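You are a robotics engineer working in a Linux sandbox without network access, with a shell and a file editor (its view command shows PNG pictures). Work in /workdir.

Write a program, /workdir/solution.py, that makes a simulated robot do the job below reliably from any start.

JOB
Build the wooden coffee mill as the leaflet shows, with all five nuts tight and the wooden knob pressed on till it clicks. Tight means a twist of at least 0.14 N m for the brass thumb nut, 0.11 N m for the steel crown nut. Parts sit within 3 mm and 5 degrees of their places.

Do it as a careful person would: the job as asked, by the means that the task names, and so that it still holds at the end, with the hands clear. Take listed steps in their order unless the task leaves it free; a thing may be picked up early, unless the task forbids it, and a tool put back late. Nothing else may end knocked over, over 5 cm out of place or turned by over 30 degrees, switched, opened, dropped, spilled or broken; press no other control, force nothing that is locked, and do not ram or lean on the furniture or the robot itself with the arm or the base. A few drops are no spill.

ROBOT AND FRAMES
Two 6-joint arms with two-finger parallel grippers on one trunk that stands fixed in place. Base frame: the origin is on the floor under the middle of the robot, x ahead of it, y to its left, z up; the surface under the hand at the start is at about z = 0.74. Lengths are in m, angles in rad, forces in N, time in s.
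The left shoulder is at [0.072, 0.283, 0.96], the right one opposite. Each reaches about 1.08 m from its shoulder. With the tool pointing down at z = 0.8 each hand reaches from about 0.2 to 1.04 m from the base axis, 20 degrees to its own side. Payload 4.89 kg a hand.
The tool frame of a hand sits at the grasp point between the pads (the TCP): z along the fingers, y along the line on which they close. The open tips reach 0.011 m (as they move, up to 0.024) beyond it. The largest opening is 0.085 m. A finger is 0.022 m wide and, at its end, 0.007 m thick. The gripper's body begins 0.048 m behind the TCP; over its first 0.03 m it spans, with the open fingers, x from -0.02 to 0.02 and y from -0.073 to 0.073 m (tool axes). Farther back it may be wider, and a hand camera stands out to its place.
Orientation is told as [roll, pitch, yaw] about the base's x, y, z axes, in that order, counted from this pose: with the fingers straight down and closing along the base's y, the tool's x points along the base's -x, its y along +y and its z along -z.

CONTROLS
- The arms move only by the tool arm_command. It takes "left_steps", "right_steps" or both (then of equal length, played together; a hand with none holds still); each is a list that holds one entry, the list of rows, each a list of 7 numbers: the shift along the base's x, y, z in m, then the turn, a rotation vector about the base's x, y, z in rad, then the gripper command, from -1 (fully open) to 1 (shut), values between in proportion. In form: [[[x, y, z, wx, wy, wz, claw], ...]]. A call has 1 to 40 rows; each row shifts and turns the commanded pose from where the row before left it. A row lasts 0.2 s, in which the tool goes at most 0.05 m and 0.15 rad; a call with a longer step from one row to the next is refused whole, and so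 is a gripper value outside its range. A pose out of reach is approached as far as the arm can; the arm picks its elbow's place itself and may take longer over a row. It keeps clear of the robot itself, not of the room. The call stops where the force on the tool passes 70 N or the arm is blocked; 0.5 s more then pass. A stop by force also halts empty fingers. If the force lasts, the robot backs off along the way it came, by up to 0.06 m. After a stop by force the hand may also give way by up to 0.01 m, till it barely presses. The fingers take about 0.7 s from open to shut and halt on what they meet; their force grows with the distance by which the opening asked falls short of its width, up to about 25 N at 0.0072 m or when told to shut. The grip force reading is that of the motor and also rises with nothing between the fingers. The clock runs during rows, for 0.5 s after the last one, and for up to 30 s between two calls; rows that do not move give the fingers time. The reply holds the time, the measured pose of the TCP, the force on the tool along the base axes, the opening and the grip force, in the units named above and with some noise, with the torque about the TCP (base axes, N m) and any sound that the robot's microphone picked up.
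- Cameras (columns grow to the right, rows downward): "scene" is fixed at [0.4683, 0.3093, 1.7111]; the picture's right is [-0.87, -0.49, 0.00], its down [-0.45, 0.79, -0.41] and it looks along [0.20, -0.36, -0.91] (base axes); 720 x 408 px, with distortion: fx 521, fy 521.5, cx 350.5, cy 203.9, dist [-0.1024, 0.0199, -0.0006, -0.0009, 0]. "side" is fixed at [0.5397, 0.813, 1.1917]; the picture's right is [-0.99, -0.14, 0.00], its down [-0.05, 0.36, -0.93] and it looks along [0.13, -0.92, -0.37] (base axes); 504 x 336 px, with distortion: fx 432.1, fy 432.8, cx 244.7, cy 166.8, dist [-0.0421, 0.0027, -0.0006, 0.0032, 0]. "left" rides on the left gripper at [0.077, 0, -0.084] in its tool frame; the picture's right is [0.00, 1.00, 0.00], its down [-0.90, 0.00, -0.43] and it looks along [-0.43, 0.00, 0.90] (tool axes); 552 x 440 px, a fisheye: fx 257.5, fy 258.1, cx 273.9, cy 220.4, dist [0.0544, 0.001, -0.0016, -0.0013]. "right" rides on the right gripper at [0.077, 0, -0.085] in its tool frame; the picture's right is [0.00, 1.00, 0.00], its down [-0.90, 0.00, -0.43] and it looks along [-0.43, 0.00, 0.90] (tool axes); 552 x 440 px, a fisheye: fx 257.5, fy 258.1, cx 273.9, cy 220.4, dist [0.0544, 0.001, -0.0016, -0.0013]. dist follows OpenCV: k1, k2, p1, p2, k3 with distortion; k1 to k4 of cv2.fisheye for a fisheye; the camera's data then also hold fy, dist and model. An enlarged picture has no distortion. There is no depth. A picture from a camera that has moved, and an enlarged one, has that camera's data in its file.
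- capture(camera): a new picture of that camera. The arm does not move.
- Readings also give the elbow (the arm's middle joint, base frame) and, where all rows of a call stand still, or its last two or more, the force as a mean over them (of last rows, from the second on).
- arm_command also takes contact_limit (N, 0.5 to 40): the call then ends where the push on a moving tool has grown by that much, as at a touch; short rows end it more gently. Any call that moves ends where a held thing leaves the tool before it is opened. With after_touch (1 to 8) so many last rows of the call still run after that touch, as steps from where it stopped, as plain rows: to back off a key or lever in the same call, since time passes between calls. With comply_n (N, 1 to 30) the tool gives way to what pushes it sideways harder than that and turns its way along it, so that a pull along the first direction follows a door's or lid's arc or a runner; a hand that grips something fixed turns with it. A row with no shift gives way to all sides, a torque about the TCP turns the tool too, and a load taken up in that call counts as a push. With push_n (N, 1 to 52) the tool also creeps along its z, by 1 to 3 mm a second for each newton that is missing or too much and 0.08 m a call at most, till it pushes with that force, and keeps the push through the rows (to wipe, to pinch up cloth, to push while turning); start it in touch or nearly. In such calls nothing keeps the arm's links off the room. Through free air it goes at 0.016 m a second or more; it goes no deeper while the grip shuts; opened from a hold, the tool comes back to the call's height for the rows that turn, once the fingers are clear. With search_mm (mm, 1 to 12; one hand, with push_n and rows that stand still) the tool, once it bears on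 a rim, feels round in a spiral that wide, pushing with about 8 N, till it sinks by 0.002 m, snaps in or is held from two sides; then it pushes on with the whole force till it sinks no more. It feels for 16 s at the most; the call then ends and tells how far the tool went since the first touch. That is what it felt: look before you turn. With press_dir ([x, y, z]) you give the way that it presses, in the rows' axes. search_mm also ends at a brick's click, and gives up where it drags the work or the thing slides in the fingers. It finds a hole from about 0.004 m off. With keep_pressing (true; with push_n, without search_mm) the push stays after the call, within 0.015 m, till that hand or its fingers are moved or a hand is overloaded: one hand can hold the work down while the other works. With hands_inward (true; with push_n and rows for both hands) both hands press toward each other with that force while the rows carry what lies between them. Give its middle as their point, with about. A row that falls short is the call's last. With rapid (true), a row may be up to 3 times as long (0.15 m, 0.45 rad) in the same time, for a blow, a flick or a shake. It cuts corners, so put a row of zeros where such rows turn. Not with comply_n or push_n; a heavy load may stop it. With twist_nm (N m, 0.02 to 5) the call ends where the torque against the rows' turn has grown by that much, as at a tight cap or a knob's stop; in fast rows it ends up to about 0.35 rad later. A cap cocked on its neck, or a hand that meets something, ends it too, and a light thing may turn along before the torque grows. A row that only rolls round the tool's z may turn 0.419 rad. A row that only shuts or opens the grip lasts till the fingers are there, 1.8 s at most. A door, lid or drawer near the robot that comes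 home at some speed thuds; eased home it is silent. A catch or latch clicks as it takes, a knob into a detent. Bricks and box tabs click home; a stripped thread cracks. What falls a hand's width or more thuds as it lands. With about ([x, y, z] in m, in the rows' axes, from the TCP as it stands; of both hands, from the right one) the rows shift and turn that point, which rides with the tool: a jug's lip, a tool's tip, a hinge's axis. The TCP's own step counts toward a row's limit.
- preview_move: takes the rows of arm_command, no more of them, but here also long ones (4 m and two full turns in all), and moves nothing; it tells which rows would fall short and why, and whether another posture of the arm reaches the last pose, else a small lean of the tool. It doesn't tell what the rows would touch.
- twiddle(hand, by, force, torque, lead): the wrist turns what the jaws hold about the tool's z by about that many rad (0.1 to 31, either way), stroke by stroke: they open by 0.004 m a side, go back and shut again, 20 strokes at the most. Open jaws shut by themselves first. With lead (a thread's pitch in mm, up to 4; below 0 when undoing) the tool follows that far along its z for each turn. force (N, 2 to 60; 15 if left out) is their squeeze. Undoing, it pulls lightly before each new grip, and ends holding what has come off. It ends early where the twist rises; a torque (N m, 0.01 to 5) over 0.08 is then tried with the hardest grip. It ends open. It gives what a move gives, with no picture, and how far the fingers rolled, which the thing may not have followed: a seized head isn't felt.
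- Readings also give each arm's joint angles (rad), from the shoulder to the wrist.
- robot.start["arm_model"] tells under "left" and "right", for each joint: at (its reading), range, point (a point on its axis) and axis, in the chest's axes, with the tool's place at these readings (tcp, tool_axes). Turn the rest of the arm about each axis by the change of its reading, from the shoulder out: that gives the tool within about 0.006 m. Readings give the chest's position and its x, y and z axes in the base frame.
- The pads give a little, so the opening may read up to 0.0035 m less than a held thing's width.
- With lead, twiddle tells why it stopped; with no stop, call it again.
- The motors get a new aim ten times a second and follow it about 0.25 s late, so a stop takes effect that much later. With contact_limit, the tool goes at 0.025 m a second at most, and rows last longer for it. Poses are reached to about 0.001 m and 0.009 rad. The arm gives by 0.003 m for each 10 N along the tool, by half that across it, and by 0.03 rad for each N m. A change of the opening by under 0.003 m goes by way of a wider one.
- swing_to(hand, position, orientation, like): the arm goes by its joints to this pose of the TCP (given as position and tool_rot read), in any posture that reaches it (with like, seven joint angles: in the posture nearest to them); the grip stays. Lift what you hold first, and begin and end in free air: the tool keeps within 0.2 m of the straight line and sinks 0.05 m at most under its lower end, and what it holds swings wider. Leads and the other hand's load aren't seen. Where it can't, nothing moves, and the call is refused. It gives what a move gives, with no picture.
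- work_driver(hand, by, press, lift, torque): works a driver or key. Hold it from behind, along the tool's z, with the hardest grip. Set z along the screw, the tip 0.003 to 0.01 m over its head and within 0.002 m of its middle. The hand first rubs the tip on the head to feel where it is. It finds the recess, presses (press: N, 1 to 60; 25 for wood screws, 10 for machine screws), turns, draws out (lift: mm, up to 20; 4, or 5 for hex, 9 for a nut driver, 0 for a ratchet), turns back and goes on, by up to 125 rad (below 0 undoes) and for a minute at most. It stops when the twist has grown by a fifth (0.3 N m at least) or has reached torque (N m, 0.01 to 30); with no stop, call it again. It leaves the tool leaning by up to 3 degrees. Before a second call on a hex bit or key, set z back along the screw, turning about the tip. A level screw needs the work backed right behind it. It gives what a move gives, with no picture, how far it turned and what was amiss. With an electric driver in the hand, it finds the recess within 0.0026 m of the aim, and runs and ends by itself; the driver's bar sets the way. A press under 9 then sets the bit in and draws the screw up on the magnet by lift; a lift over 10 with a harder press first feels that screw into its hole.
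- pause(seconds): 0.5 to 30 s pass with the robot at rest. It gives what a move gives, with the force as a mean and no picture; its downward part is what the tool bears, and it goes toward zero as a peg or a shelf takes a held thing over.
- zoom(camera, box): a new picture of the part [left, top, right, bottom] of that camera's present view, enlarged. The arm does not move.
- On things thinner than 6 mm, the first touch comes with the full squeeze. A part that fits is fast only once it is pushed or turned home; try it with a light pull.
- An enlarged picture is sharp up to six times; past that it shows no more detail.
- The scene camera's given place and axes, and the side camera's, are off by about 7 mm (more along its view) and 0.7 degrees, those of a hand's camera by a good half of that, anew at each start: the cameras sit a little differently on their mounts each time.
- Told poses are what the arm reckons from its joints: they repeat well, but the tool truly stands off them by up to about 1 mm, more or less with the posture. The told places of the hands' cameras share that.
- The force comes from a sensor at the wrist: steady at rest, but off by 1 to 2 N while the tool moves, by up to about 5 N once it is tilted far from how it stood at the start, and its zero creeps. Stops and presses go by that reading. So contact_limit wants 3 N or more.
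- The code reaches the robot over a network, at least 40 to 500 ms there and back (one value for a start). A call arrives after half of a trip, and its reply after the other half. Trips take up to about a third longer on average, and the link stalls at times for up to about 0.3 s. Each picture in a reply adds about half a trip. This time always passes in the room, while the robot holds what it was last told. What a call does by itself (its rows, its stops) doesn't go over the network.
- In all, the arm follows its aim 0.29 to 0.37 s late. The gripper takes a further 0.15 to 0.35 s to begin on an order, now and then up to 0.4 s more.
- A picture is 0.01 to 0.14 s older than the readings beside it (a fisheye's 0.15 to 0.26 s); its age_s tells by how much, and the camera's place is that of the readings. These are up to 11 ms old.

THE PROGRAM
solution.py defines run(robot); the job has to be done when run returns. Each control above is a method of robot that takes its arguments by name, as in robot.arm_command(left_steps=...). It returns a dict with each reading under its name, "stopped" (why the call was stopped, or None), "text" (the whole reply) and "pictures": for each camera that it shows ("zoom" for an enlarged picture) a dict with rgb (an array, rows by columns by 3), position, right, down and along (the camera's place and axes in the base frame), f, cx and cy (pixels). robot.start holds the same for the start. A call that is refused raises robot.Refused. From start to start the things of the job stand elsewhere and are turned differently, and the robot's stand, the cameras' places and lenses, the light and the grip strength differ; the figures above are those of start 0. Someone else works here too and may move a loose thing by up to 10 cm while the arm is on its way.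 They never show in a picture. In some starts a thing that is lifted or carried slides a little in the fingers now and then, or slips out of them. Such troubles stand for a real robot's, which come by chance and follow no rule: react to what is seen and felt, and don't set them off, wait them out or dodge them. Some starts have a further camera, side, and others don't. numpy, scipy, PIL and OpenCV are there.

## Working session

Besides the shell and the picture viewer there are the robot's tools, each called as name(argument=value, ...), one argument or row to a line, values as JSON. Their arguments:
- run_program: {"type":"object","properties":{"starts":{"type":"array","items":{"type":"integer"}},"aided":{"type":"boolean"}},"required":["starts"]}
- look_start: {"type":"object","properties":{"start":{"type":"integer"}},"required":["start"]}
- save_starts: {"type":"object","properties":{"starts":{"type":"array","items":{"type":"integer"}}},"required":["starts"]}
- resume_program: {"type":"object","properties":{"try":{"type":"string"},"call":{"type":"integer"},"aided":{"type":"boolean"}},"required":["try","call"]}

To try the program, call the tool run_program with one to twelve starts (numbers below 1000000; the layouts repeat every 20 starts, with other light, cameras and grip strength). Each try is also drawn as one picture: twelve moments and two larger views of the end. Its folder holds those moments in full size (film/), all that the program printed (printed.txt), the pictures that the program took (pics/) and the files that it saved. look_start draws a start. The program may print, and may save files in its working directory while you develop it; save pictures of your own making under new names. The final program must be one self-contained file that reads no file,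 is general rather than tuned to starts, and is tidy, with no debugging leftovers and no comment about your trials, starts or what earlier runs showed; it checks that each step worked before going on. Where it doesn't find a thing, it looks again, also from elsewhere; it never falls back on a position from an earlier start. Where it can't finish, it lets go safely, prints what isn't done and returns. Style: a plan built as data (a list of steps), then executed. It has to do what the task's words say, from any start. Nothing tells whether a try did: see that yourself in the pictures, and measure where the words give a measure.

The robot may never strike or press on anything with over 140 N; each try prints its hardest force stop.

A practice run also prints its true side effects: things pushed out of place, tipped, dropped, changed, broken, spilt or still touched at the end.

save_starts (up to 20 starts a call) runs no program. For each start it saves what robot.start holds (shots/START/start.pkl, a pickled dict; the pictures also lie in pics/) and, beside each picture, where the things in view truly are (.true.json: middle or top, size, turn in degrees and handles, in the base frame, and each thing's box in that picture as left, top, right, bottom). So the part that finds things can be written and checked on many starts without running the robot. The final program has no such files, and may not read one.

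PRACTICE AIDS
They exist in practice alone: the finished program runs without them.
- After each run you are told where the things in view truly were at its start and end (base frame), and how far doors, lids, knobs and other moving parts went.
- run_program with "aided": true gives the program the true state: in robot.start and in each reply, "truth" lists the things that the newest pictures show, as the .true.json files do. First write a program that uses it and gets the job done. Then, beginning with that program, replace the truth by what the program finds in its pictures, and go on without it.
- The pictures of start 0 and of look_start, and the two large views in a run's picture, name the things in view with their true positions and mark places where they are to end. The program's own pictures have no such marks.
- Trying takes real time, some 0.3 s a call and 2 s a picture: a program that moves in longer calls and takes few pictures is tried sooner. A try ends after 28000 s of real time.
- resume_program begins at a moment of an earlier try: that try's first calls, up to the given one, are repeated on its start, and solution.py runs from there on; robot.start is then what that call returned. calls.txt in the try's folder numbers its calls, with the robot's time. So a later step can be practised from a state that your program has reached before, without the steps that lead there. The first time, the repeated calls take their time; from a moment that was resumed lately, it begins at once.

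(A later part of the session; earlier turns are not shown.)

```bash
cd /workdir; cat dev/p3_parts.py dev/p4_search.py
```

```text
# ---------------------------------------------------------------- what things look like

class Kind:
    """A kind of part or mark: its level edges, over an origin in its underside, and the turn after which they repeat.

    A part that lies on the table also has points on its upper skin, with their range of tint. fine holds the edges for an
    exact fit where those differ, calm the points of a plain face, and bulk the points that stand out beyond the edges.
    """

    def __init__(self, name, outline, period=0.0, skin=None, tints=None, fine=None, calm=None, bulk=(), least_score=0.55,
                 distance=0.13):
        self.name, self.outline, self.period, self.tints, self.calm = name, outline, period, tints, calm
        self.skin = None if skin is None else np.array(skin, float)
        self.least_score = least_score
        self.fine = outline if fine is None else fine
        self.radius = np.hypot(*outline.points[:, :2].T).max()
        self.height = outline.points[:, 2].max()
        self.distance = max(distance, 2.4 * self.radius)
        body = np.vstack([outline.points[:, :2], np.reshape(bulk, (-1, 2))])
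        self.foot = np.c_[body, np.zeros(len(body))]
        self.part, self.upright, self.raised, self.board = self, Pose(), None, None

    def surroundings(self):
        """Points just outside the part, at the height of its skin."""
        ways = ring(1.0, 0.0)
        rim = self.outline.points[(self.outline.points @ ways.T).argmax(0)]
        rim = np.vstack([rim, (rim + np.roll(rim, 1, 0)) / 2])
        return (rim + np.vstack([ways, ways]) * (0.005 + 0.08 * self.radius)) * (1, 1, 0) + (0, 0, self.skin[0, 2])

    def alike(self, pose):
        """The poses in which the part looks and fits the same; a choice of them where it is round."""
        return [pose.turned(angle) for angle in np.arange(0.0, FULL - 1e-6, self.period or FULL / 24)]

    def right_way_round(self, view, pose):
        return pose


class Fallen(Kind):
    """A part that has fallen over toward -x. righted is the kind that it is to be again, and upright the pose of that kind's axes.

    If it can be left so, it settles from a tilt of slack, and raised is its pose when it is held at that tilt.
    """

    def __init__(self, righted, upright, slack, edges, period, skin, tints, calm=None):
        levels = np.c_[edges.points[:, :2], np.round(edges.points[:, 2] / 0.006) * 0.006]
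        super().__init__(righted.name, Outline(levels, edges.tangents), period, skin, tints, edges, calm, least_score=0.45)
        self.part, self.righted, self.upright = righted.part, righted, upright
        if slack is not None:
            self.raised = Pose.leaning((0.0, 0.0, 0.0), 0.0, slack) * upright.inverse()

    def alike(self, pose):
        return [pose]


class FlatBoard(Fallen):
    """A board on its face. Its lower edge is bevelled."""

    def __init__(self, part):
        half = part.height / 2
        face = np.array([(x * (half - 0.006), y * 0.032, 0.006) for x in (-1, 0, 1) for y in np.linspace(-1, 1, 7)])
        upright = Pose.leaning((half, 0.0, 0.003), 0.0, QUARTER).turned(QUARTER)
        super().__init__(part, upright, 0.0, rectangle(half, 0.0382, 0.006), HALF, face, WOOD, face)
        self.bevel = mirrored(path(0.006, (half - 0.0016, 0.0), (half - 0.0016, 0.035), spacing=0.004)
                              + line((half - 0.0016, 0.0382, 0.0055), (half, 0.0367, 0.005), 0.0002), x=(1,))
        self.board, self.top_rim = self, path(0.0, (-half, -0.0382), (-half, 0.0382))
        self.slopes = [TiltedBoard(self, Pose.leaning((0.0, 0.0, half * math.sin(slope)), 0.0, -slope), FULL)
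                       for slope in np.linspace(0.0, 1.4, 3 + round(half / 0.006))]

    def right_way_round(self, view, pose):
        return max((pose, pose.turned(HALF)), key=lambda way: view.nearest_edges(self.bevel.placed(way), 0.0004)[2].mean())


class TiltedBoard(Fallen):
    """A board that lies on something; middle is its pose beside a flat one's. It is laid flat or, if it is steep, stood up."""

    def __init__(self, board, middle, period=0.0):
        steep = middle.R[2, 2] < 0.75
        self.edges = board.fine + board.top_rim if steep else board.fine
        face = middle(board.skin * (0.6, 1.0, 1.0))
        face[:, 2] = face[:, 2].mean()
        super().__init__(board.part if steep else board, middle * board.upright if steep else middle, 0.0,
                         self.edges.placed(middle), period, face, WOOD, face)
        self.board, self.middle, self.least_score = board, middle, 0.27


class Rolled(Fallen):
    """A turned part with a profile of (height, radius), which lies on two of those rims."""

    def __init__(self, part, profile, rests, slack, tints):
        (z0, r0), (z1, r1) = (profile[index] for index in rests)
        tilt, length = math.atan2(r1 - r0, z1 - z0), profile[-1][0]
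        upright = Pose.leaning((length / 2 * math.cos(tilt), 0.0, r0 * math.cos(tilt) - z0 * math.sin(tilt)), 0.0, QUARTER - tilt)
        flanks = joined(line((0.0, a[1], a[0]), (0.0, b[1], b[0]), 0.001) for a, b in zip(profile, profile[1:]) if b[0] > a[0])
        rims = joined(circle(r, z, count=round(r * 4000)) for z, r in {profile[0], profile[-1], (z0, r0), (z1, r1)})
        edges = (mirrored(flanks, x=(1,)) + rims.only(rims.points[:, 0] > 0)).placed(upright)
        axis = upright(np.outer(np.linspace(0.2, 0.8, 7) * length, UP))
        super().__init__(part, upright, slack, edges, FULL, np.c_[axis[:, :2], np.full(7, axis[:, 2].mean())], tints)


GREY, WOOD, COPPER, BRASS = (0.03, 0.45), (0.25, 1.1), (0.3, 2.0), (0.45, 2.0)
STUD_SPAN, CRANK_THROW, CUP, RACK_TOP = 0.046, 0.065, (0.068, 0.05), TABLE + 0.016

FRAME = Kind("frame",
             mirrored(path(0.014, (0.0565, 0.0), (0.0565, 0.034)) + path(0.014, (0.0, 0.0565), (0.034, 0.0565))
                      + joined(path(0.02, (x, 0.0), (x, 0.033), spacing=0.002) for x in (0.03, 0.034))
                      + path(0.083, (0.035, 0.053), (0.053, 0.053), (0.053, 0.035), spacing=0.001)
                      + circle(0.003, 0.107, STUD_SPAN, STUD_SPAN, 30)),
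             HALF, np.vstack([ring(0.02, 0.014), ring(0.05, 0.014)]), WOOD, bulk=ring(0.08, 0.0, 8)[1::2, :2], least_score=0.25,
             calm=mirrored(joined(path(0.014, (x, 0.0), (x, 0.033), spacing=0.003) for x in (0.005, 0.012, 0.02))).points)
DRAWER = Kind("drawer",
              mirrored(path(0.042, (0.0, -0.0345), (0.034, -0.0345), (0.034, -0.029), (0.0, -0.029))
                       + path(0.038, (0.029, -0.029), (0.029, 0.0535), (0.0, 0.0535))
                       + path(0.038, (0.025, -0.029), (0.025, 0.0495), (0.0, 0.0495)), y=(1,)),
              FULL, [(x, y, 0.038) for x in (-0.026, 0.0, 0.026) for y in (-0.02, 0.0, 0.02, 0.04)], WOOD,
              bulk=[(-0.008, -0.0535), (0.008, -0.0535)])
RACK = Kind("rack",
            mirrored(path(0.016, (0.0, 0.068), (0.048, 0.068), (0.048, 0.058)) + path(0.016, (0.048, 0.05), (0.048, 0.022))
                     + path(0.016, (0.048, 0.014), (0.048, 0.0))) + circle(0.016, 0.022, *CUP, count=120),
            FULL, [(x, y, 0.016) for x in (-0.044, 0.044) for y in (-0.036, 0.0, 0.036)] + [(CUP[0], CUP[1] - 0.013, 0.022)] * 3, WOOD)
PANEL, RAIL = (Kind(name, rectangle(0.0382, 0.003, z, 0.002) + mirrored(path(z, (0.0382, 0.0), (0.0382, 0.003), spacing=0.0003)), HALF,
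                    line((-0.036, 0.0, z), (0.036, 0.0, z), 0.008).points, WOOD, least_score=0.52, distance=0.22,
                    calm=mirrored(path(z, (0.03, 0.0), (0.037, 0.0), spacing=0.0005), y=(1,)).points)
               for name, z in (("wall panel", 0.069), ("front rail", 0.025)))
PLATE = Kind("top plate",
             rectangle(0.057, 0.057, 0.01, 0.003) + circle(0.0174, 0.01, count=60)
             + mirrored(circle(0.0035, 0.01, STUD_SPAN, STUD_SPAN, 16)), QUARTER, ring(0.035, 0.01), WOOD)
NUT = Kind("thumb nut", circle(0.0108, 0.013) + circle(0.0032, 0.013), 0.0, ring(0.007, 0.013), BRASS)
BURR = Kind("ring burr", circle(0.024, 0.024) + circle(0.015, 0.024), 0.0, ring(0.0195, 0.024), GREY, least_score=0.62)
SPINDLE_TIP = circle(0.002, 0.109) + circle(0.003, 0.108) + circle(0.0049, 0.0865, count=36)
SPINDLE = Kind("spindle", SPINDLE_TIP, QUARTER, fine=SPINDLE_TIP + rectangle(0.0033, 0.0033, 0.097, 0.0005),
               calm=ring(0.0015, 0.109), bulk=ring(0.0105, 0.0)[:, :2], least_score=0.2)
HOPPER = Kind("hopper",
              circle(0.038, 0.038) + circle(0.0358, 0.038) + circle(0.0055, 0.04)
              + mirrored(path(0.038, (0.011, 0.005), (0.033, 0.005), spacing=0.001)),
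              HALF, ring(0.033, 0.038)[[1, 2, 3, 4, 5, 7, 8, 9, 10, 11]], COPPER)
SPACER = Kind("spacer", circle(0.009, 0.012) + circle(0.0057, 0.012), 0.0, ring(0.0076, 0.012), GREY, least_score=0.62)
WHEEL = Kind("grind wheel", circle(0.0195, 0.008) + circle(0.0056, 0.008), 0.0, ring(0.012, 0.008), BRASS)
LOCK = Kind("lock ring", circle(0.013, 0.008) + circle(0.0056, 0.008), 0.0, ring(0.0095, 0.008), GREY)
CRANK = Kind("crank",
             rectangle(0.01, 0.01, 0.012, 0.001) + rectangle(0.0039, 0.0039, 0.012, 0.001)
             + path(0.006, (0.012, 0.006), (0.072, 0.006), (0.072, -0.006), (0.012, -0.006))
             + circle(0.0024, 0.026, CRANK_THROW, 0.0, 16),
             FULL, [(x, 0.0, 0.006) for x in np.linspace(0.02, 0.05, 7)] + list(ring(0.007, 0.012, 4)), GREY)
CROWN = Kind("crown nut", circle(0.0122, 0.008, count=36) + circle(0.0092, 0.012), 0.0, ring(0.004, 0.015), GREY)
KNOB = Kind("knob", circle(0.0128, 0.026) + circle(0.009, 0.032, count=20), 0.0, ring(0.006, 0.032), WOOD,
            calm=ring(0.0062, 0.032, 24), least_score=0.45)

LOOSE_KINDS = (RACK, PLATE, DRAWER, HOPPER, BURR, CRANK, WHEEL, NUT, SPACER, LOCK, CROWN, KNOB)
IN_THE_RACK = {RAIL: [(0.0, -0.054, 0.006)], PANEL: [(0.0, y, 0.006) for y in (-0.018, 0.018, 0.054)], SPINDLE: [(*CUP, 0.011)]}

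FLAT_PANEL, FLAT_RAIL = FlatBoard(PANEL), FlatBoard(RAIL)
LYING_NUT = Rolled(NUT, [(0.0, 0.007), (0.004, 0.007), (0.004, 0.011), (0.013, 0.011)], (2, 3), 0.4, BRASS)
LYING_SPINDLE = Rolled(SPINDLE, [(0.0, 0.002), (0.005, 0.003), (0.005, 0.0105), (0.008, 0.0105), (0.023, 0.005), (0.0865, 0.005),
                                 (0.0865, 0.004), (0.0975, 0.004), (0.0975, 0.003), (0.109, 0.003)], (3, 5), None, GREY)
LYING_SPACER = Rolled(SPACER, [(0.0, 0.009), (0.012, 0.009)], (0, 1), 0.55, GREY)
LYING_KNOB = Rolled(KNOB, [(0.0, 0.0085), (0.008, 0.0095), (0.018, 0.0128), (0.027, 0.0128), (0.032, 0.009)], (0, 2), 0.12, WOOD)


def two_posts():
    """The grooved tops of the two posts at the frame's -x side, and their studs as seen from between them."""
    groove = path(0.083, (0.047, 0.053), (0.035, 0.053), (0.035, 0.0485), (0.039, 0.0485), (0.039, 0.0418), (0.035, 0.0418),
                  (0.035, 0.035), spacing=0.0007)
    tops = groove + Outline(groove.points[:, [1, 0, 2]], groove.tangents[:, [1, 0, 2]]) + circle(0.002, 0.108, STUD_SPAN, STUD_SPAN)
    flanks = joined(line((x, STUD_SPAN, 0.085), (x, STUD_SPAN, 0.106), 0.001) for x in (STUD_SPAN - 0.003, STUD_SPAN + 0.003))
    return Kind("posts", mirrored(tops, x=(-1,)), FULL, fine=mirrored(tops + flanks, x=(-1,)))


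POSTS = two_posts()
OPEN_MILL = Kind("mill", FRAME.outline.only(FRAME.outline.points[:, 2] != 0.02), QUARTER)
DECK = rectangle(0.057, 0.057, 0.094, 0.002)
COVERED_MILL = Kind("mill",
                    DECK + mirrored(circle(0.0108, 0.107, STUD_SPAN, STUD_SPAN, 30)) + circle(0.0174, 0.094, count=60)
                    + circle(0.024, 0.102, count=60) + circle(0.038, 0.132),
                    QUARTER, mirrored(path(0.094, (0.052, 0.0), (0.052, 0.03))).points, WOOD)
STUD = Kind("stud", circle(0.002, 0.108) + circle(0.003, 0.107), calm=ring(0.0015, 0.108))
PLATE_HOLE = Kind("hole in the plate", circle(0.0174, 0.084))
BURR_FLANGE = Kind("burr's flange", circle(0.024, 0.102))
SHAFT = Kind("spindle's tip", SPINDLE.outline.placed(Pose((0.0, 0.0, 0.076))), calm=ring(0.0015, 0.185))
SQUARE = Kind("spindle's square", SPINDLE.fine.placed(Pose((0.0, 0.0, 0.076))), QUARTER, calm=SHAFT.calm)
THREAD = Kind("spindle's thread", circle(0.002, 0.185) + circle(0.003, 0.184), calm=SHAFT.calm)
PIN = Kind("crank's pin", circle(0.0024, 0.186), calm=ring(0.0019, 0.186))
NUT_ON_STUD = Kind("nut on its stud", circle(0.0108, 0.111) + circle(0.0032, 0.111))
CROWN_ON_SPINDLE = Kind("crown nut on the spindle", CROWN.outline.placed(Pose((0.0, 0.0, 0.18))))
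CRANK_ARM = Kind("crank's arm", mirrored(path(0.006, (0.018, 0.0063), (0.068, 0.0063), spacing=0.001), x=(1,)), FULL)


# ---------------------------------------------------------------- finding things

def level_maps(views, corner, shape, step, z):
    """What the views show on a level grid at height z: edge directions (complex doubled angles), tints and edge strengths."""
    maps, cover = np.zeros((*shape, 4), np.float32), np.full((*shape, 1), 1e-9, np.float32)
    grid = np.array([[0.0, step, corner[0]], [step, 0.0, corner[1]], [0.0, 0.0, z]])
    for view in views:
        lens = np.array([[view.f, 0.0, view.centre[0]], [0.0, view.f, view.centre[1]], [0.0, 0.0, 1.0]])
        warp = lens @ view.camera.R.T @ (grid - np.outer(view.camera.p, (0, 0, 1)))
        rows, columns = view.rgb.shape[:2]
        seen = np.array([[0, 0, 1], [columns, 0, 1], [columns, rows, 1], [0, rows, 1]]) @ np.linalg.inv(warp).T
        seen = seen[:, :2] / seen[:, 2:]
        left, top = np.clip(seen.min(0), 0, shape[::-1]).astype(int)
        right, bottom = np.clip(seen.max(0), 0, shape[::-1]).astype(int)
        if right - left < 8 or bottom - top < 8:
            continue

        def laid(image):
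            return cv2.warpPerspective(image, warp @ [[1, 0, left], [0, 1, top], [0, 0, 1]], (right - left, bottom - top),
                                       flags=cv2.INTER_LINEAR | cv2.WARP_INVERSE_MAP, borderMode=cv2.BORDER_REPLICATE)

        pixels = step * view.f / (view.camera.p[2] - z)
        image = laid(cv2.GaussianBlur(view.logarithm, (0, 0), max(0.6 * pixels, 0.8)))
        field = doubled_angles(*(cv2.Sobel(image, cv2.CV_32F, *order) * 0.3 for order in ((0, 1), (1, 0))))
        unrest = np.hypot(field[..., 0], field[..., 1])
        field -= 0.7 * cv2.GaussianBlur(field, (0, 0), 3.0)
        inward = np.minimum.outer(*(np.minimum(np.arange(n), np.arange(n)[::-1]) for n in (rows, columns)))
        weight = laid(np.float32(inward / 50) ** 4)[..., None]
        maps[top:bottom, left:right] += np.dstack([field, laid(view.tint()), unrest]) * weight
        cover[top:bottom, left:right] += weight
    maps /= cover
    return maps[..., 0] + 1j * maps[..., 1], maps[..., 2], maps[..., 3]


def search(views, kind, area, z, step, yaws=None, count=1):
    """Scores and upright poses, best first, at which a kind agrees with the views within area (x0, x1, y0, y1)."""
    if yaws is None:
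        yaws = np.arange(0.0, kind.period, 1.5 * step / kind.radius) if kind.period else [0.0]
    half = math.ceil((1.08 * kind.radius + 0.005) / step) + 1
    size = [round((area[k + 1] - area[k]) / step) + 1 for k in (0, 2)]
    shape = tuple(fft.next_fast_len(length + 2 * half) for length in size)
    corner = np.array([area[0], area[2]]) - half * step
    layers = []
    for height in set(kind.outline.points[:, 2]):
        edges = kind.outline.only(kind.outline.points[:, 2] == height)
        wanted = -(edges.tangents[:, 0] + 1j * edges.tangents[:, 1]) ** 2 / len(kind.outline)
        layers.append((level_maps(views, corner, shape, step, z + height)[0], edges.points, wanted, 2))
    if kind.calm is not None:
        layers.append((level_maps(views, corner, shape, step, z + kind.calm[0, 2])[2], kind.calm, -0.5 / len(kind.calm), 0))
    if kind.tints:
        tint = level_maps(views, corner, shape, step, z + kind.skin[0, 2])[1]
        (low, high), around = kind.tints, kind.surroundings()
        layers.append((np.interp(tint, (low - 0.1, low + 0.1, high, high + 0.2), (0, 1, 1, 0)), kind.skin, 0.3 / len(kind.skin), 0))
        if z < TABLE + 0.001:
            layers.append((np.interp(tint, (0.1, 0.3), (0, 1)), around, -0.3 / len(around), 0))
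    layers = [(fft.fft2(image.astype(np.complex64)), *rest) for image, *rest in layers]
    best, best_yaw = np.full(size, -1.0, np.float32), np.zeros(size)
    for yaw in yaws:
        product = 0.0
        for spectrum, points, weights, order in layers:
            kernel = np.zeros((2 * half + 1, 2 * half + 1), np.complex64)
            cells = np.rint(points @ rot_z(yaw)[:2].T / step).astype(int) + half
            np.add.at(kernel, tuple(cells.T), weights * np.exp(1j * order * yaw))
            product += spectrum * fft.fft(fft.fft(kernel, shape[0], 0), shape[1], 1).conj()
        score = fft.ifft2(product).real[:size[0], :size[1]]
        best_yaw[score > best] = yaw
        best = np.maximum(best, score)
    found = []
    for _ in range(count):
        i, j = np.unravel_index(best.argmax(), best.shape)
        found.append((float(best[i, j]), Pose.level((area[0] + i * step, area[2] + j * step, z), best_yaw[i, j])))
        cv2.circle(best, (int(j), int(i)), max(half // 2, round(0.015 / step)), -1.0, -1)
    return found


def locate(view, kind, guess, reach, turn=0.0):
    """The score and the exact pose of a kind in a view, within reach (m) and turn (rad) of a guess."""
    step = float(np.clip(min(kind.radius / 25, reach / 6), 0.00015, 0.001))
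    turns = math.ceil(turn / min(0.05, 1.5 * step / kind.radius)) if kind.period else 0
    yaws = guess.yaw + np.linspace(-turn, turn, 2 * turns + 1) * (turns > 0)
    z = guess.p[2]
    score, pose = search([view], kind, around(guess.p, reach), z, step, yaws)[0]
    freedom = (0.003, 0.003, 0.003, 0.0, 0.0, 0.05 if turns else 0.0)
    pose = fit_outline([view], kind.fine, pose, freedom, np.geomspace(1.4 * step + 0.0001, 0.2 * step + 0.0002, 4))[0]
    ray = pose(kind.fine.points.mean(0)) - view.camera.p
    return score, pose.shifted(*(ray * (z - pose.p[2]) / ray[2]))


def around(point, reach):
    return point[0] - reach, point[0] + reach, point[1] - reach, point[1] + reach


def locate_board(views, board, point):
    """How a fallen board lies near a point: the share of its edges that bear it out, its kind, and its pose on the table."""
    starts = [(score, pose * look.middle, look.edges) for look in board.slopes for z in (TABLE, RACK_TOP) for quarter in range(4)
              for score, pose in search(views[:1], look, around(point, 0.03), z, 0.002, np.linspace(quarter, quarter + 1, 27) * QUARTER)]
    fits = [fit_outline(views, edges, pose, (0.01, 0.01, 0.02, 0.3, 0.3, 0.1), np.geomspace(0.005, 0.0005, 8))
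            for _, pose, edges in sorted(starts, key=FIRST)[-16:]]
    pose, support = max(fits, key=lambda fit: fit[1] - 30 * max(0.0, TABLE - 0.003 - fit[0](board.foot)[:, 2].min()))
    place = Pose.level((pose.p[0], pose.p[1], TABLE), math.atan2(-pose.R[0, 1], pose.R[1, 1]))
    lies_flat = pose(board.foot)[:, 2].max() < TABLE + 0.006
    return support, board if lies_flat else TiltedBoard(board, place.inverse() * pose), place


def track(view, outline):
    """How an outline, given in the hand's axes like the view, has slid along the fingers and tipped between them."""
    shifts = np.outer(np.arange(-0.014, 0.005, 0.0003), UP)
    n = view.edge_places(outline)[1]
    telling = np.abs(n[:, 1]) + 0.1
    wanted = np.c_[n[:, 0] ** 2 - n[:, 1] ** 2, 2 * n[:, 0] * n[:, 1]] * (telling / telling.sum())[:, None]
    field = doubled_angles(*view.gradients(2.0))
    scores = (sample(field, view.project(outline.points + shifts[:, None])) * wanted).sum((1, 2)) - 12 * np.abs(shifts[:, 2])
    return fit_outline([view], outline, Pose(shifts[scores.argmax()]), (0.0003, 0.0005, 0.003, 0.0, 0.04, 0.0), (0.0009, 0.0006, 0.0004))


LABEL_STRIP = np.dstack([*np.meshgrid(np.linspace(-0.028, 0.028, 141), np.linspace(-0.066, -0.056, 26)), np.full((26, 141), 0.002)])


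def label_contrast(view, strip):
    """How much the middle of a strip along the frame's edge stands out in white."""
    whiteness = sample(view.logarithm.min(2), view.project(strip))
    rise = (whiteness - np.median(whiteness, axis=1, keepdims=True)).max(0)
    return rise[50:91].mean() - np.r_[rise[:35], rise[-35:]].mean()


def padded(points, margin):
    """Points around the given ones, that much farther out on each side."""
    return np.vstack([np.reshape(points, (-1, 3)) + (a * margin, b * margin, 0.0) for a in (-1, 0, 1) for b in (-1, 0, 1)])
```

```bash
cd /workdir; cat dev/p5_bench.py dev/p7_plan.py
```

```text
# ---------------------------------------------------------------- what stands where

WORK_AREA = (0.22, 1.04, -0.5, 0.44)
MAP_CORNER, MAP_STEP, MAP_SHAPE = np.array([0.1, -0.7]), 0.002, (600, 700)
TALLEST = 0.27
MARGINS = (0.002, 0.006, 0.014)


def map_cells(points):
    """Columns and rows of the bench's maps at points."""
    return (np.asarray(points)[..., 1::-1] - MAP_CORNER[::-1]) / MAP_STEP


def paint(image, places, value):
    cv2.fillConvexPoly(image, cv2.convexHull(np.rint(places).astype(np.int32)), value)


def disc(radius):
    return cv2.getStructuringElement(cv2.MORPH_ELLIPSE, (2 * round(radius / MAP_STEP) + 1,) * 2)


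def overlap(relief, points):
    """How deep points lie under a map of heights; below zero where they are clear of it."""
    return float((sample(relief, map_cells(points)) - points[:, 2]).max())


class Thing:
    """A part at a place, which is given in the axes of the thing that it rests on, if it rests on one."""

    def __init__(self, kind, place, base=None):
        self.kind, self.place, self.base = kind, place, base
        self.screwed = 0.0

    @property
    def pose(self):
        return self.base.pose * self.place if self.base else self.place

    def put(self, pose):
        self.place = self.base.pose.inverse() * pose if self.base else pose

    @property
    def top(self):
        return self.pose.p + UP * self.kind.height

    def covers(self, point):
        hull = cv2.convexHull(np.float32(self.pose(self.kind.foot)[:, :2]))
        return cv2.pointPolygonTest(hull, (float(point[0]), float(point[1])), True) > -0.004


class Bench:
    """The mill, the parts that are still loose, and a map of whatever else stands on the table."""

    def __init__(self):
        self.mill = None
        self.loose, self.mounted, self.doubts, self.first_places = [], [], [], []
        self.clutter = self.fixtures = np.zeros(MAP_SHAPE, np.float32)

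    @property
    def things(self):
        return [self.mill] * bool(self.mill) + self.mounted + self.loose

    @property
    def covered(self):
        return any(thing.kind is PLATE for thing in self.mounted)

    def first(self, kind):
        """The part of a kind that is mounted, or the first that is."""
        return next(thing for thing in self.things if thing.kind is kind)

    def all_loose(self, kind):
        things = [thing for thing in self.loose if thing.kind.part is kind]
        if not things:
            raise Mishap(f"no {kind.name} is to be seen")
        return things

    def identify(self, views, astray=None):
        """Finds the mill and the loose parts, but for one that is astray. A large part rules out others in its place."""
        used = [thing.kind for thing in self.mounted] + [astray]
        self.loose = []
        for kind in LOOSE_KINDS:
            if kind is DRAWER:
                self.identify_mill(views)
            wanted = (4 if kind is NUT else 1) - used.count(kind)
            others = self.loose + [self.mill] * (kind not in (RACK, PLATE))
            self.loose += [Thing(kind, pose) for _, pose in self.candidates(views, kind, others)[:wanted]] if wanted else []
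        for rack in [thing for thing in self.loose if thing.kind is RACK]:
            self.loose += [Thing(kind, Pose(place), rack) for kind, places in IN_THE_RACK.items()
                           for place in places[used.count(kind):]]
        self.map_clutter(views)
        if not astray:
            self.fixtures = self.clutter
        if not self.mounted and not astray:
            self.first_places = [thing.pose.p for thing in self.things]

    def identify_mill(self, views):
        kind = COVERED_MILL if self.covered else OPEN_MILL if self.mounted else FRAME
        found = self.candidates(views, kind, self.loose, around(self.mill.pose.p, 0.11) if self.mounted else WORK_AREA)
        if not found:
            raise Mishap("the frame is not to be seen")
        pose = found[0][1]
        self.mill = self.mill or Thing(FRAME, pose)
        yaw = self.mill.pose.yaw
        self.mill.place = Pose.level(pose.p, yaw + wrap(pose.yaw - yaw, kind.period))

    def suspects(self, views, part, looks, trail):
        """Where and how a part that is astray may lie: on the table, on the top plate, tilted on something, or in the rack.

        The likeliest come first. trail holds the ends of the way on which it was lost.
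        """
        searches = [(look, self.things, WORK_AREA, TABLE, None) for look in looks]
        if self.covered:
            deck = self.first(PLATE).top[2]
            above = [thing for thing in self.mounted if thing.top[2] > deck + 0.003]
            searches += [(look, above, around(self.mill.pose.p, 0.055), deck, None) for look in looks]
        low, high = np.min(trail, 0) - 0.09, np.max(trail, 0) + 0.09
        standing = [thing for thing in self.things if thing.kind.height > 0.05]
        searches += [(slope, standing, (low[0], high[0], low[1], high[1]), z, 0.0025)
                     for look in looks if look.board for slope in look.slopes for z in (TABLE, RACK_TOP)]

        def unlikely(point):
            detour = flat(point - trail[0]) + flat(point - trail[1]) - flat(trail[1] - trail[0])
            return 0.2 * bool(sample(self.fixtures, map_cells(point))) + min(0.2, 0.6 * max(0.0, detour - 0.15))

        found = [(score - unlikely(pose.p), Thing(look, pose))
                 for look, *where in searches for score, pose in self.candidates(views, look, *where)[:3]]
        things = []
        for _, thing in sorted(found, key=lambda entry: -entry[0]):
            if not any(thing.kind.board and other.kind.board and flat(thing.pose.p - other.pose.p) < 0.025 for other in things):
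                things.append(thing)
        place = IN_THE_RACK.get(part, [])[sum(thing.kind is part for thing in self.mounted):][:1]
        return [Thing(part, Pose(point), rack) for point in place for rack in self.loose if rack.kind is RACK] + things[:4]

    def doubted(self, kind, pose):
        """How often a kind was sought at a place in vain."""
        return sum((other.board or other) is (kind.board or kind) and flat(pose.p - point) < 0.015 for other, point in self.doubts)

    def candidates(self, views, kind, others, area=WORK_AREA, z=TABLE, step=None):
        """Scores of free places that look like a kind, best first. Those that a close look did not bear out come later."""
        found = search(views, kind, area, z, step or (0.0015 if kind.period else 0.001), count=14)
        found = [(score - 0.2 * self.doubted(kind, pose), pose)
                 for score, pose in found if score > 0.1 and not any(thing.covers(pose.p) for thing in others)]
        return sorted(found, key=lambda entry: -entry[0])

    def map_clutter(self, views):
        """Maps where no view shows the bare table. A patch may be as high as a board that leans back over it would be.

        A band that runs along the whole side of the table is the floor.
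        """
        cells = np.dstack(np.meshgrid(*(np.arange(n) for n in MAP_SHAPE), indexing="ij"))
        ground = np.dstack([MAP_CORNER + MAP_STEP * cells, np.full(MAP_SHAPE, TABLE)])
        taken, bare = np.zeros(MAP_SHAPE, bool), np.zeros(MAP_SHAPE, bool)
        for view in views:
            verdict = np.where(view.tint() > 0.14, 1, -1).astype(np.float32)
            for thing in self.things:
                body = thing.pose(np.vstack([thing.kind.foot, thing.kind.foot + UP * thing.kind.height]))
                if flat(thing.pose.p - view.camera.p) < 0.5:
                    paint(verdict, view.project(padded(body, 0.007)), 0.0)
            seen = sample(verdict, view.project(ground))
            taken, bare = taken | (seen > 0.5), bare | (seen < -0.5)
        mask = cv2.morphologyEx(np.uint8(taken & ~bare), cv2.MORPH_OPEN, disc(0.004))
        mask = cv2.morphologyEx(mask, cv2.MORPH_CLOSE, disc(0.008))
        depth = np.zeros(MAP_SHAPE, np.float32)
        for row in range(1, MAP_SHAPE[0]):
            depth[row] = (depth[row - 1] + MAP_STEP) * mask[row]
        floor = mask[round((0.25 - MAP_CORNER[0]) / MAP_STEP):round((0.8 - MAP_CORNER[0]) / MAP_STEP)].mean(0) > 0.9
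        self.clutter = mask * np.where(floor, TABLE - 0.1, TABLE + np.minimum(0.015 + 1.7 * depth, TALLEST)).astype(np.float32)

    def reliefs(self, without=()):
        """Maps of the heights of the known things and of the clutter, each widened by the margins."""
        known = np.zeros(MAP_SHAPE, np.float32)
        for thing in sorted(self.things, key=lambda thing: thing.top[2]):
            if thing not in without:
                paint(known, map_cells(thing.pose(thing.kind.foot)), float(thing.top[2]))
        return [[cv2.dilate(heights, disc(margin)) for margin in MARGINS] for heights in (known, self.clutter)]

    def clearings(self, thing):
        """Places with room for a thing, among those where parts have stood and so surely on the table."""
        known, clutter = self.reliefs((thing,))
        room = cv2.distanceTransform(np.uint8(known[0] + clutter[0] == 0), cv2.DIST_L2, 5) * MAP_STEP
        stood = np.zeros(MAP_SHAPE, np.uint8)
        paint(stood, map_cells(padded(self.first_places, 0.04)), 1)
        room = np.minimum(room, 0.08) * stood
        places = []
        while len(places) < 40 and room.max() > min(thing.kind.radius, 0.04) + 0.015:
            row, column = np.unravel_index(room.argmax(), MAP_SHAPE)
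            places.append((*(MAP_CORNER + MAP_STEP * np.array([row, column])), TABLE))
            cv2.circle(room, (int(column), int(row)), round(0.045 / MAP_STEP), 0.0, -1)
        return places


# ---------------------------------------------------------------- the plan

def seat_at(z, x=0.0, y=0.0, turn=0.0):
    return Pose.level((0.0, 0.0, z), turn) * Pose((x, y, 0.0))


def wall(turn):
    return Fitting(PANEL, Grip(0.006, 0.051, 0.02, 0.014), seat_at(0.014, y=-0.045, turn=turn), 0.069)


def thumb_nut(corner):
    fitting = Fitting(NUT, Grip(0.022, 0.004, 0.034, 0.031), seat_at(0.1, STUD_SPAN, STUD_SPAN, corner * QUARTER), 0.008, STUD, catches=True)
    return [(f"put thumb nut {corner + 1} on its stud", Builder.mount, fitting),
            (f"tighten thumb nut {corner + 1}", Builder.tighten, Screwing(Grip(0.0225, 0.0045, 0.034, 0.031), NUT_ON_STUD, 0.094, 0.2))]


CROWN_SCREWING = Screwing(Grip(0.023, 0.002, 0.035, 0.032), CROWN_ON_SPINDLE, 0.175, 0.16, steadied=True)

PLAN = [
    ("look over the table", Builder.survey),
    ("calibrate the left camera", Builder.calibrate, "left"),
    ("calibrate the right camera", Builder.calibrate, "right"),
    ("find the parts", Builder.take_stock),
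    ("find the frame's front", Builder.find_front),
    ("put the drawer in", Builder.mount,
     Fitting(DRAWER, Grip(0.058, 0.022, 0.072, 0.068, ((0.0, 0.01, QUARTER), (0.0, 0.01, -QUARTER))), seat_at(0.014, y=-0.0135), 0.069)),
    ("put the right wall in", Builder.mount, wall(QUARTER)),
    ("put the back wall in", Builder.mount, wall(HALF)),
    ("put the left wall in", Builder.mount, wall(-QUARTER)),
    ("put the front rail in", Builder.mount, Fitting(RAIL, Grip(0.006, 0.0135, 0.02, 0.014), seat_at(0.058, y=-0.045), 0.025)),
    ("put the top plate on", Builder.mount,
     Fitting(PLATE, Grip(0.0435, 0.002, 0.058, 0.056, ((0.0, 0.0352, 0.0), (0.0, -0.0352, 0.0))), seat_at(0.084), 0.024)),
    *(step for corner in (0, 2, 1, 3) for step in thumb_nut(corner)),
    ("put the ring burr in", Builder.mount, Fitting(BURR, Grip(0.048, 0.017, 0.06, 0.058), seat_at(0.078), 0.016, PLATE_HOLE)),
    ("put the spindle in", Builder.mount,
     Fitting(SPINDLE, Grip(0.007, 0.0875, 0.02, 0.02), seat_at(0.076), 0.026, BURR_FLANGE, sideways=True)),
    ("put the hopper on", Builder.mount, Fitting(HOPPER, Grip(0.02, 0.03, 0.032, 0.03), seat_at(0.094), 0.091, SHAFT, centred=True)),
    ("put the spacer on", Builder.mount, Fitting(SPACER, Grip(0.018, 0.002, 0.03, 0.026), seat_at(0.134), 0.051, SHAFT)),
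    ("put the grind wheel on", Builder.mount, Fitting(WHEEL, Grip(0.04, 0.0015, 0.052, 0.048), seat_at(0.146), 0.039, SHAFT)),
    ("put the lock ring on", Builder.mount, Fitting(LOCK, Grip(0.026, 0.0015, 0.038, 0.034), seat_at(0.154), 0.031, SHAFT)),
    ("put the crank on", Builder.mount,
     Fitting(CRANK, Grip(0.02, 0.002, 0.032, 0.028, ((0.0, 0.0, 0.0), (0.0, 0.0, HALF))), seat_at(0.163), 0.022, SQUARE, sideways=True)),
    ("put the crown nut on", Builder.mount, Fitting(CROWN, Grip(0.0235, 0.0015, 0.035, 0.032), seat_at(0.181), 0.004, THREAD, catches=True)),
    ("tighten the crown nut", Builder.tighten, CROWN_SCREWING),
    ("press the knob on", Builder.mount,
     Fitting(KNOB, Grip(0.0255, 0.012, 0.038, 0.036), seat_at(0.002, CRANK_THROW), 0.024, PIN, on=CRANK, catches=True, clicks=True)),
    ("turn the crank to the side", Builder.turn_crank, CROWN_SCREWING),
    ("stand clear", Builder.stand_clear),
]
ATTEMPTS = 7


def perform(builder, title, action, *arguments):
    """Does a step. After a mishap the hands are freed, the table is looked over anew, and the step is begun again."""
    for attempt in range(ATTEMPTS):
        try:
            if attempt:
                builder.free_hands()
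                builder.survey()
            action(builder, *arguments)
            return True
        except (Mishap, builder.robot.Refused) as trouble:
            print(f"{title}: {trouble}")
    return False


def run(robot):
    builder = Builder(robot)
    for index, step in enumerate(PLAN):
        if not perform(builder, *step):
            perform(builder, "let go", Builder.free_hands)
            print("Not done:", "; ".join(title for title, *_ in PLAN[index:]))
            return
    print("The coffee mill is built.")
```

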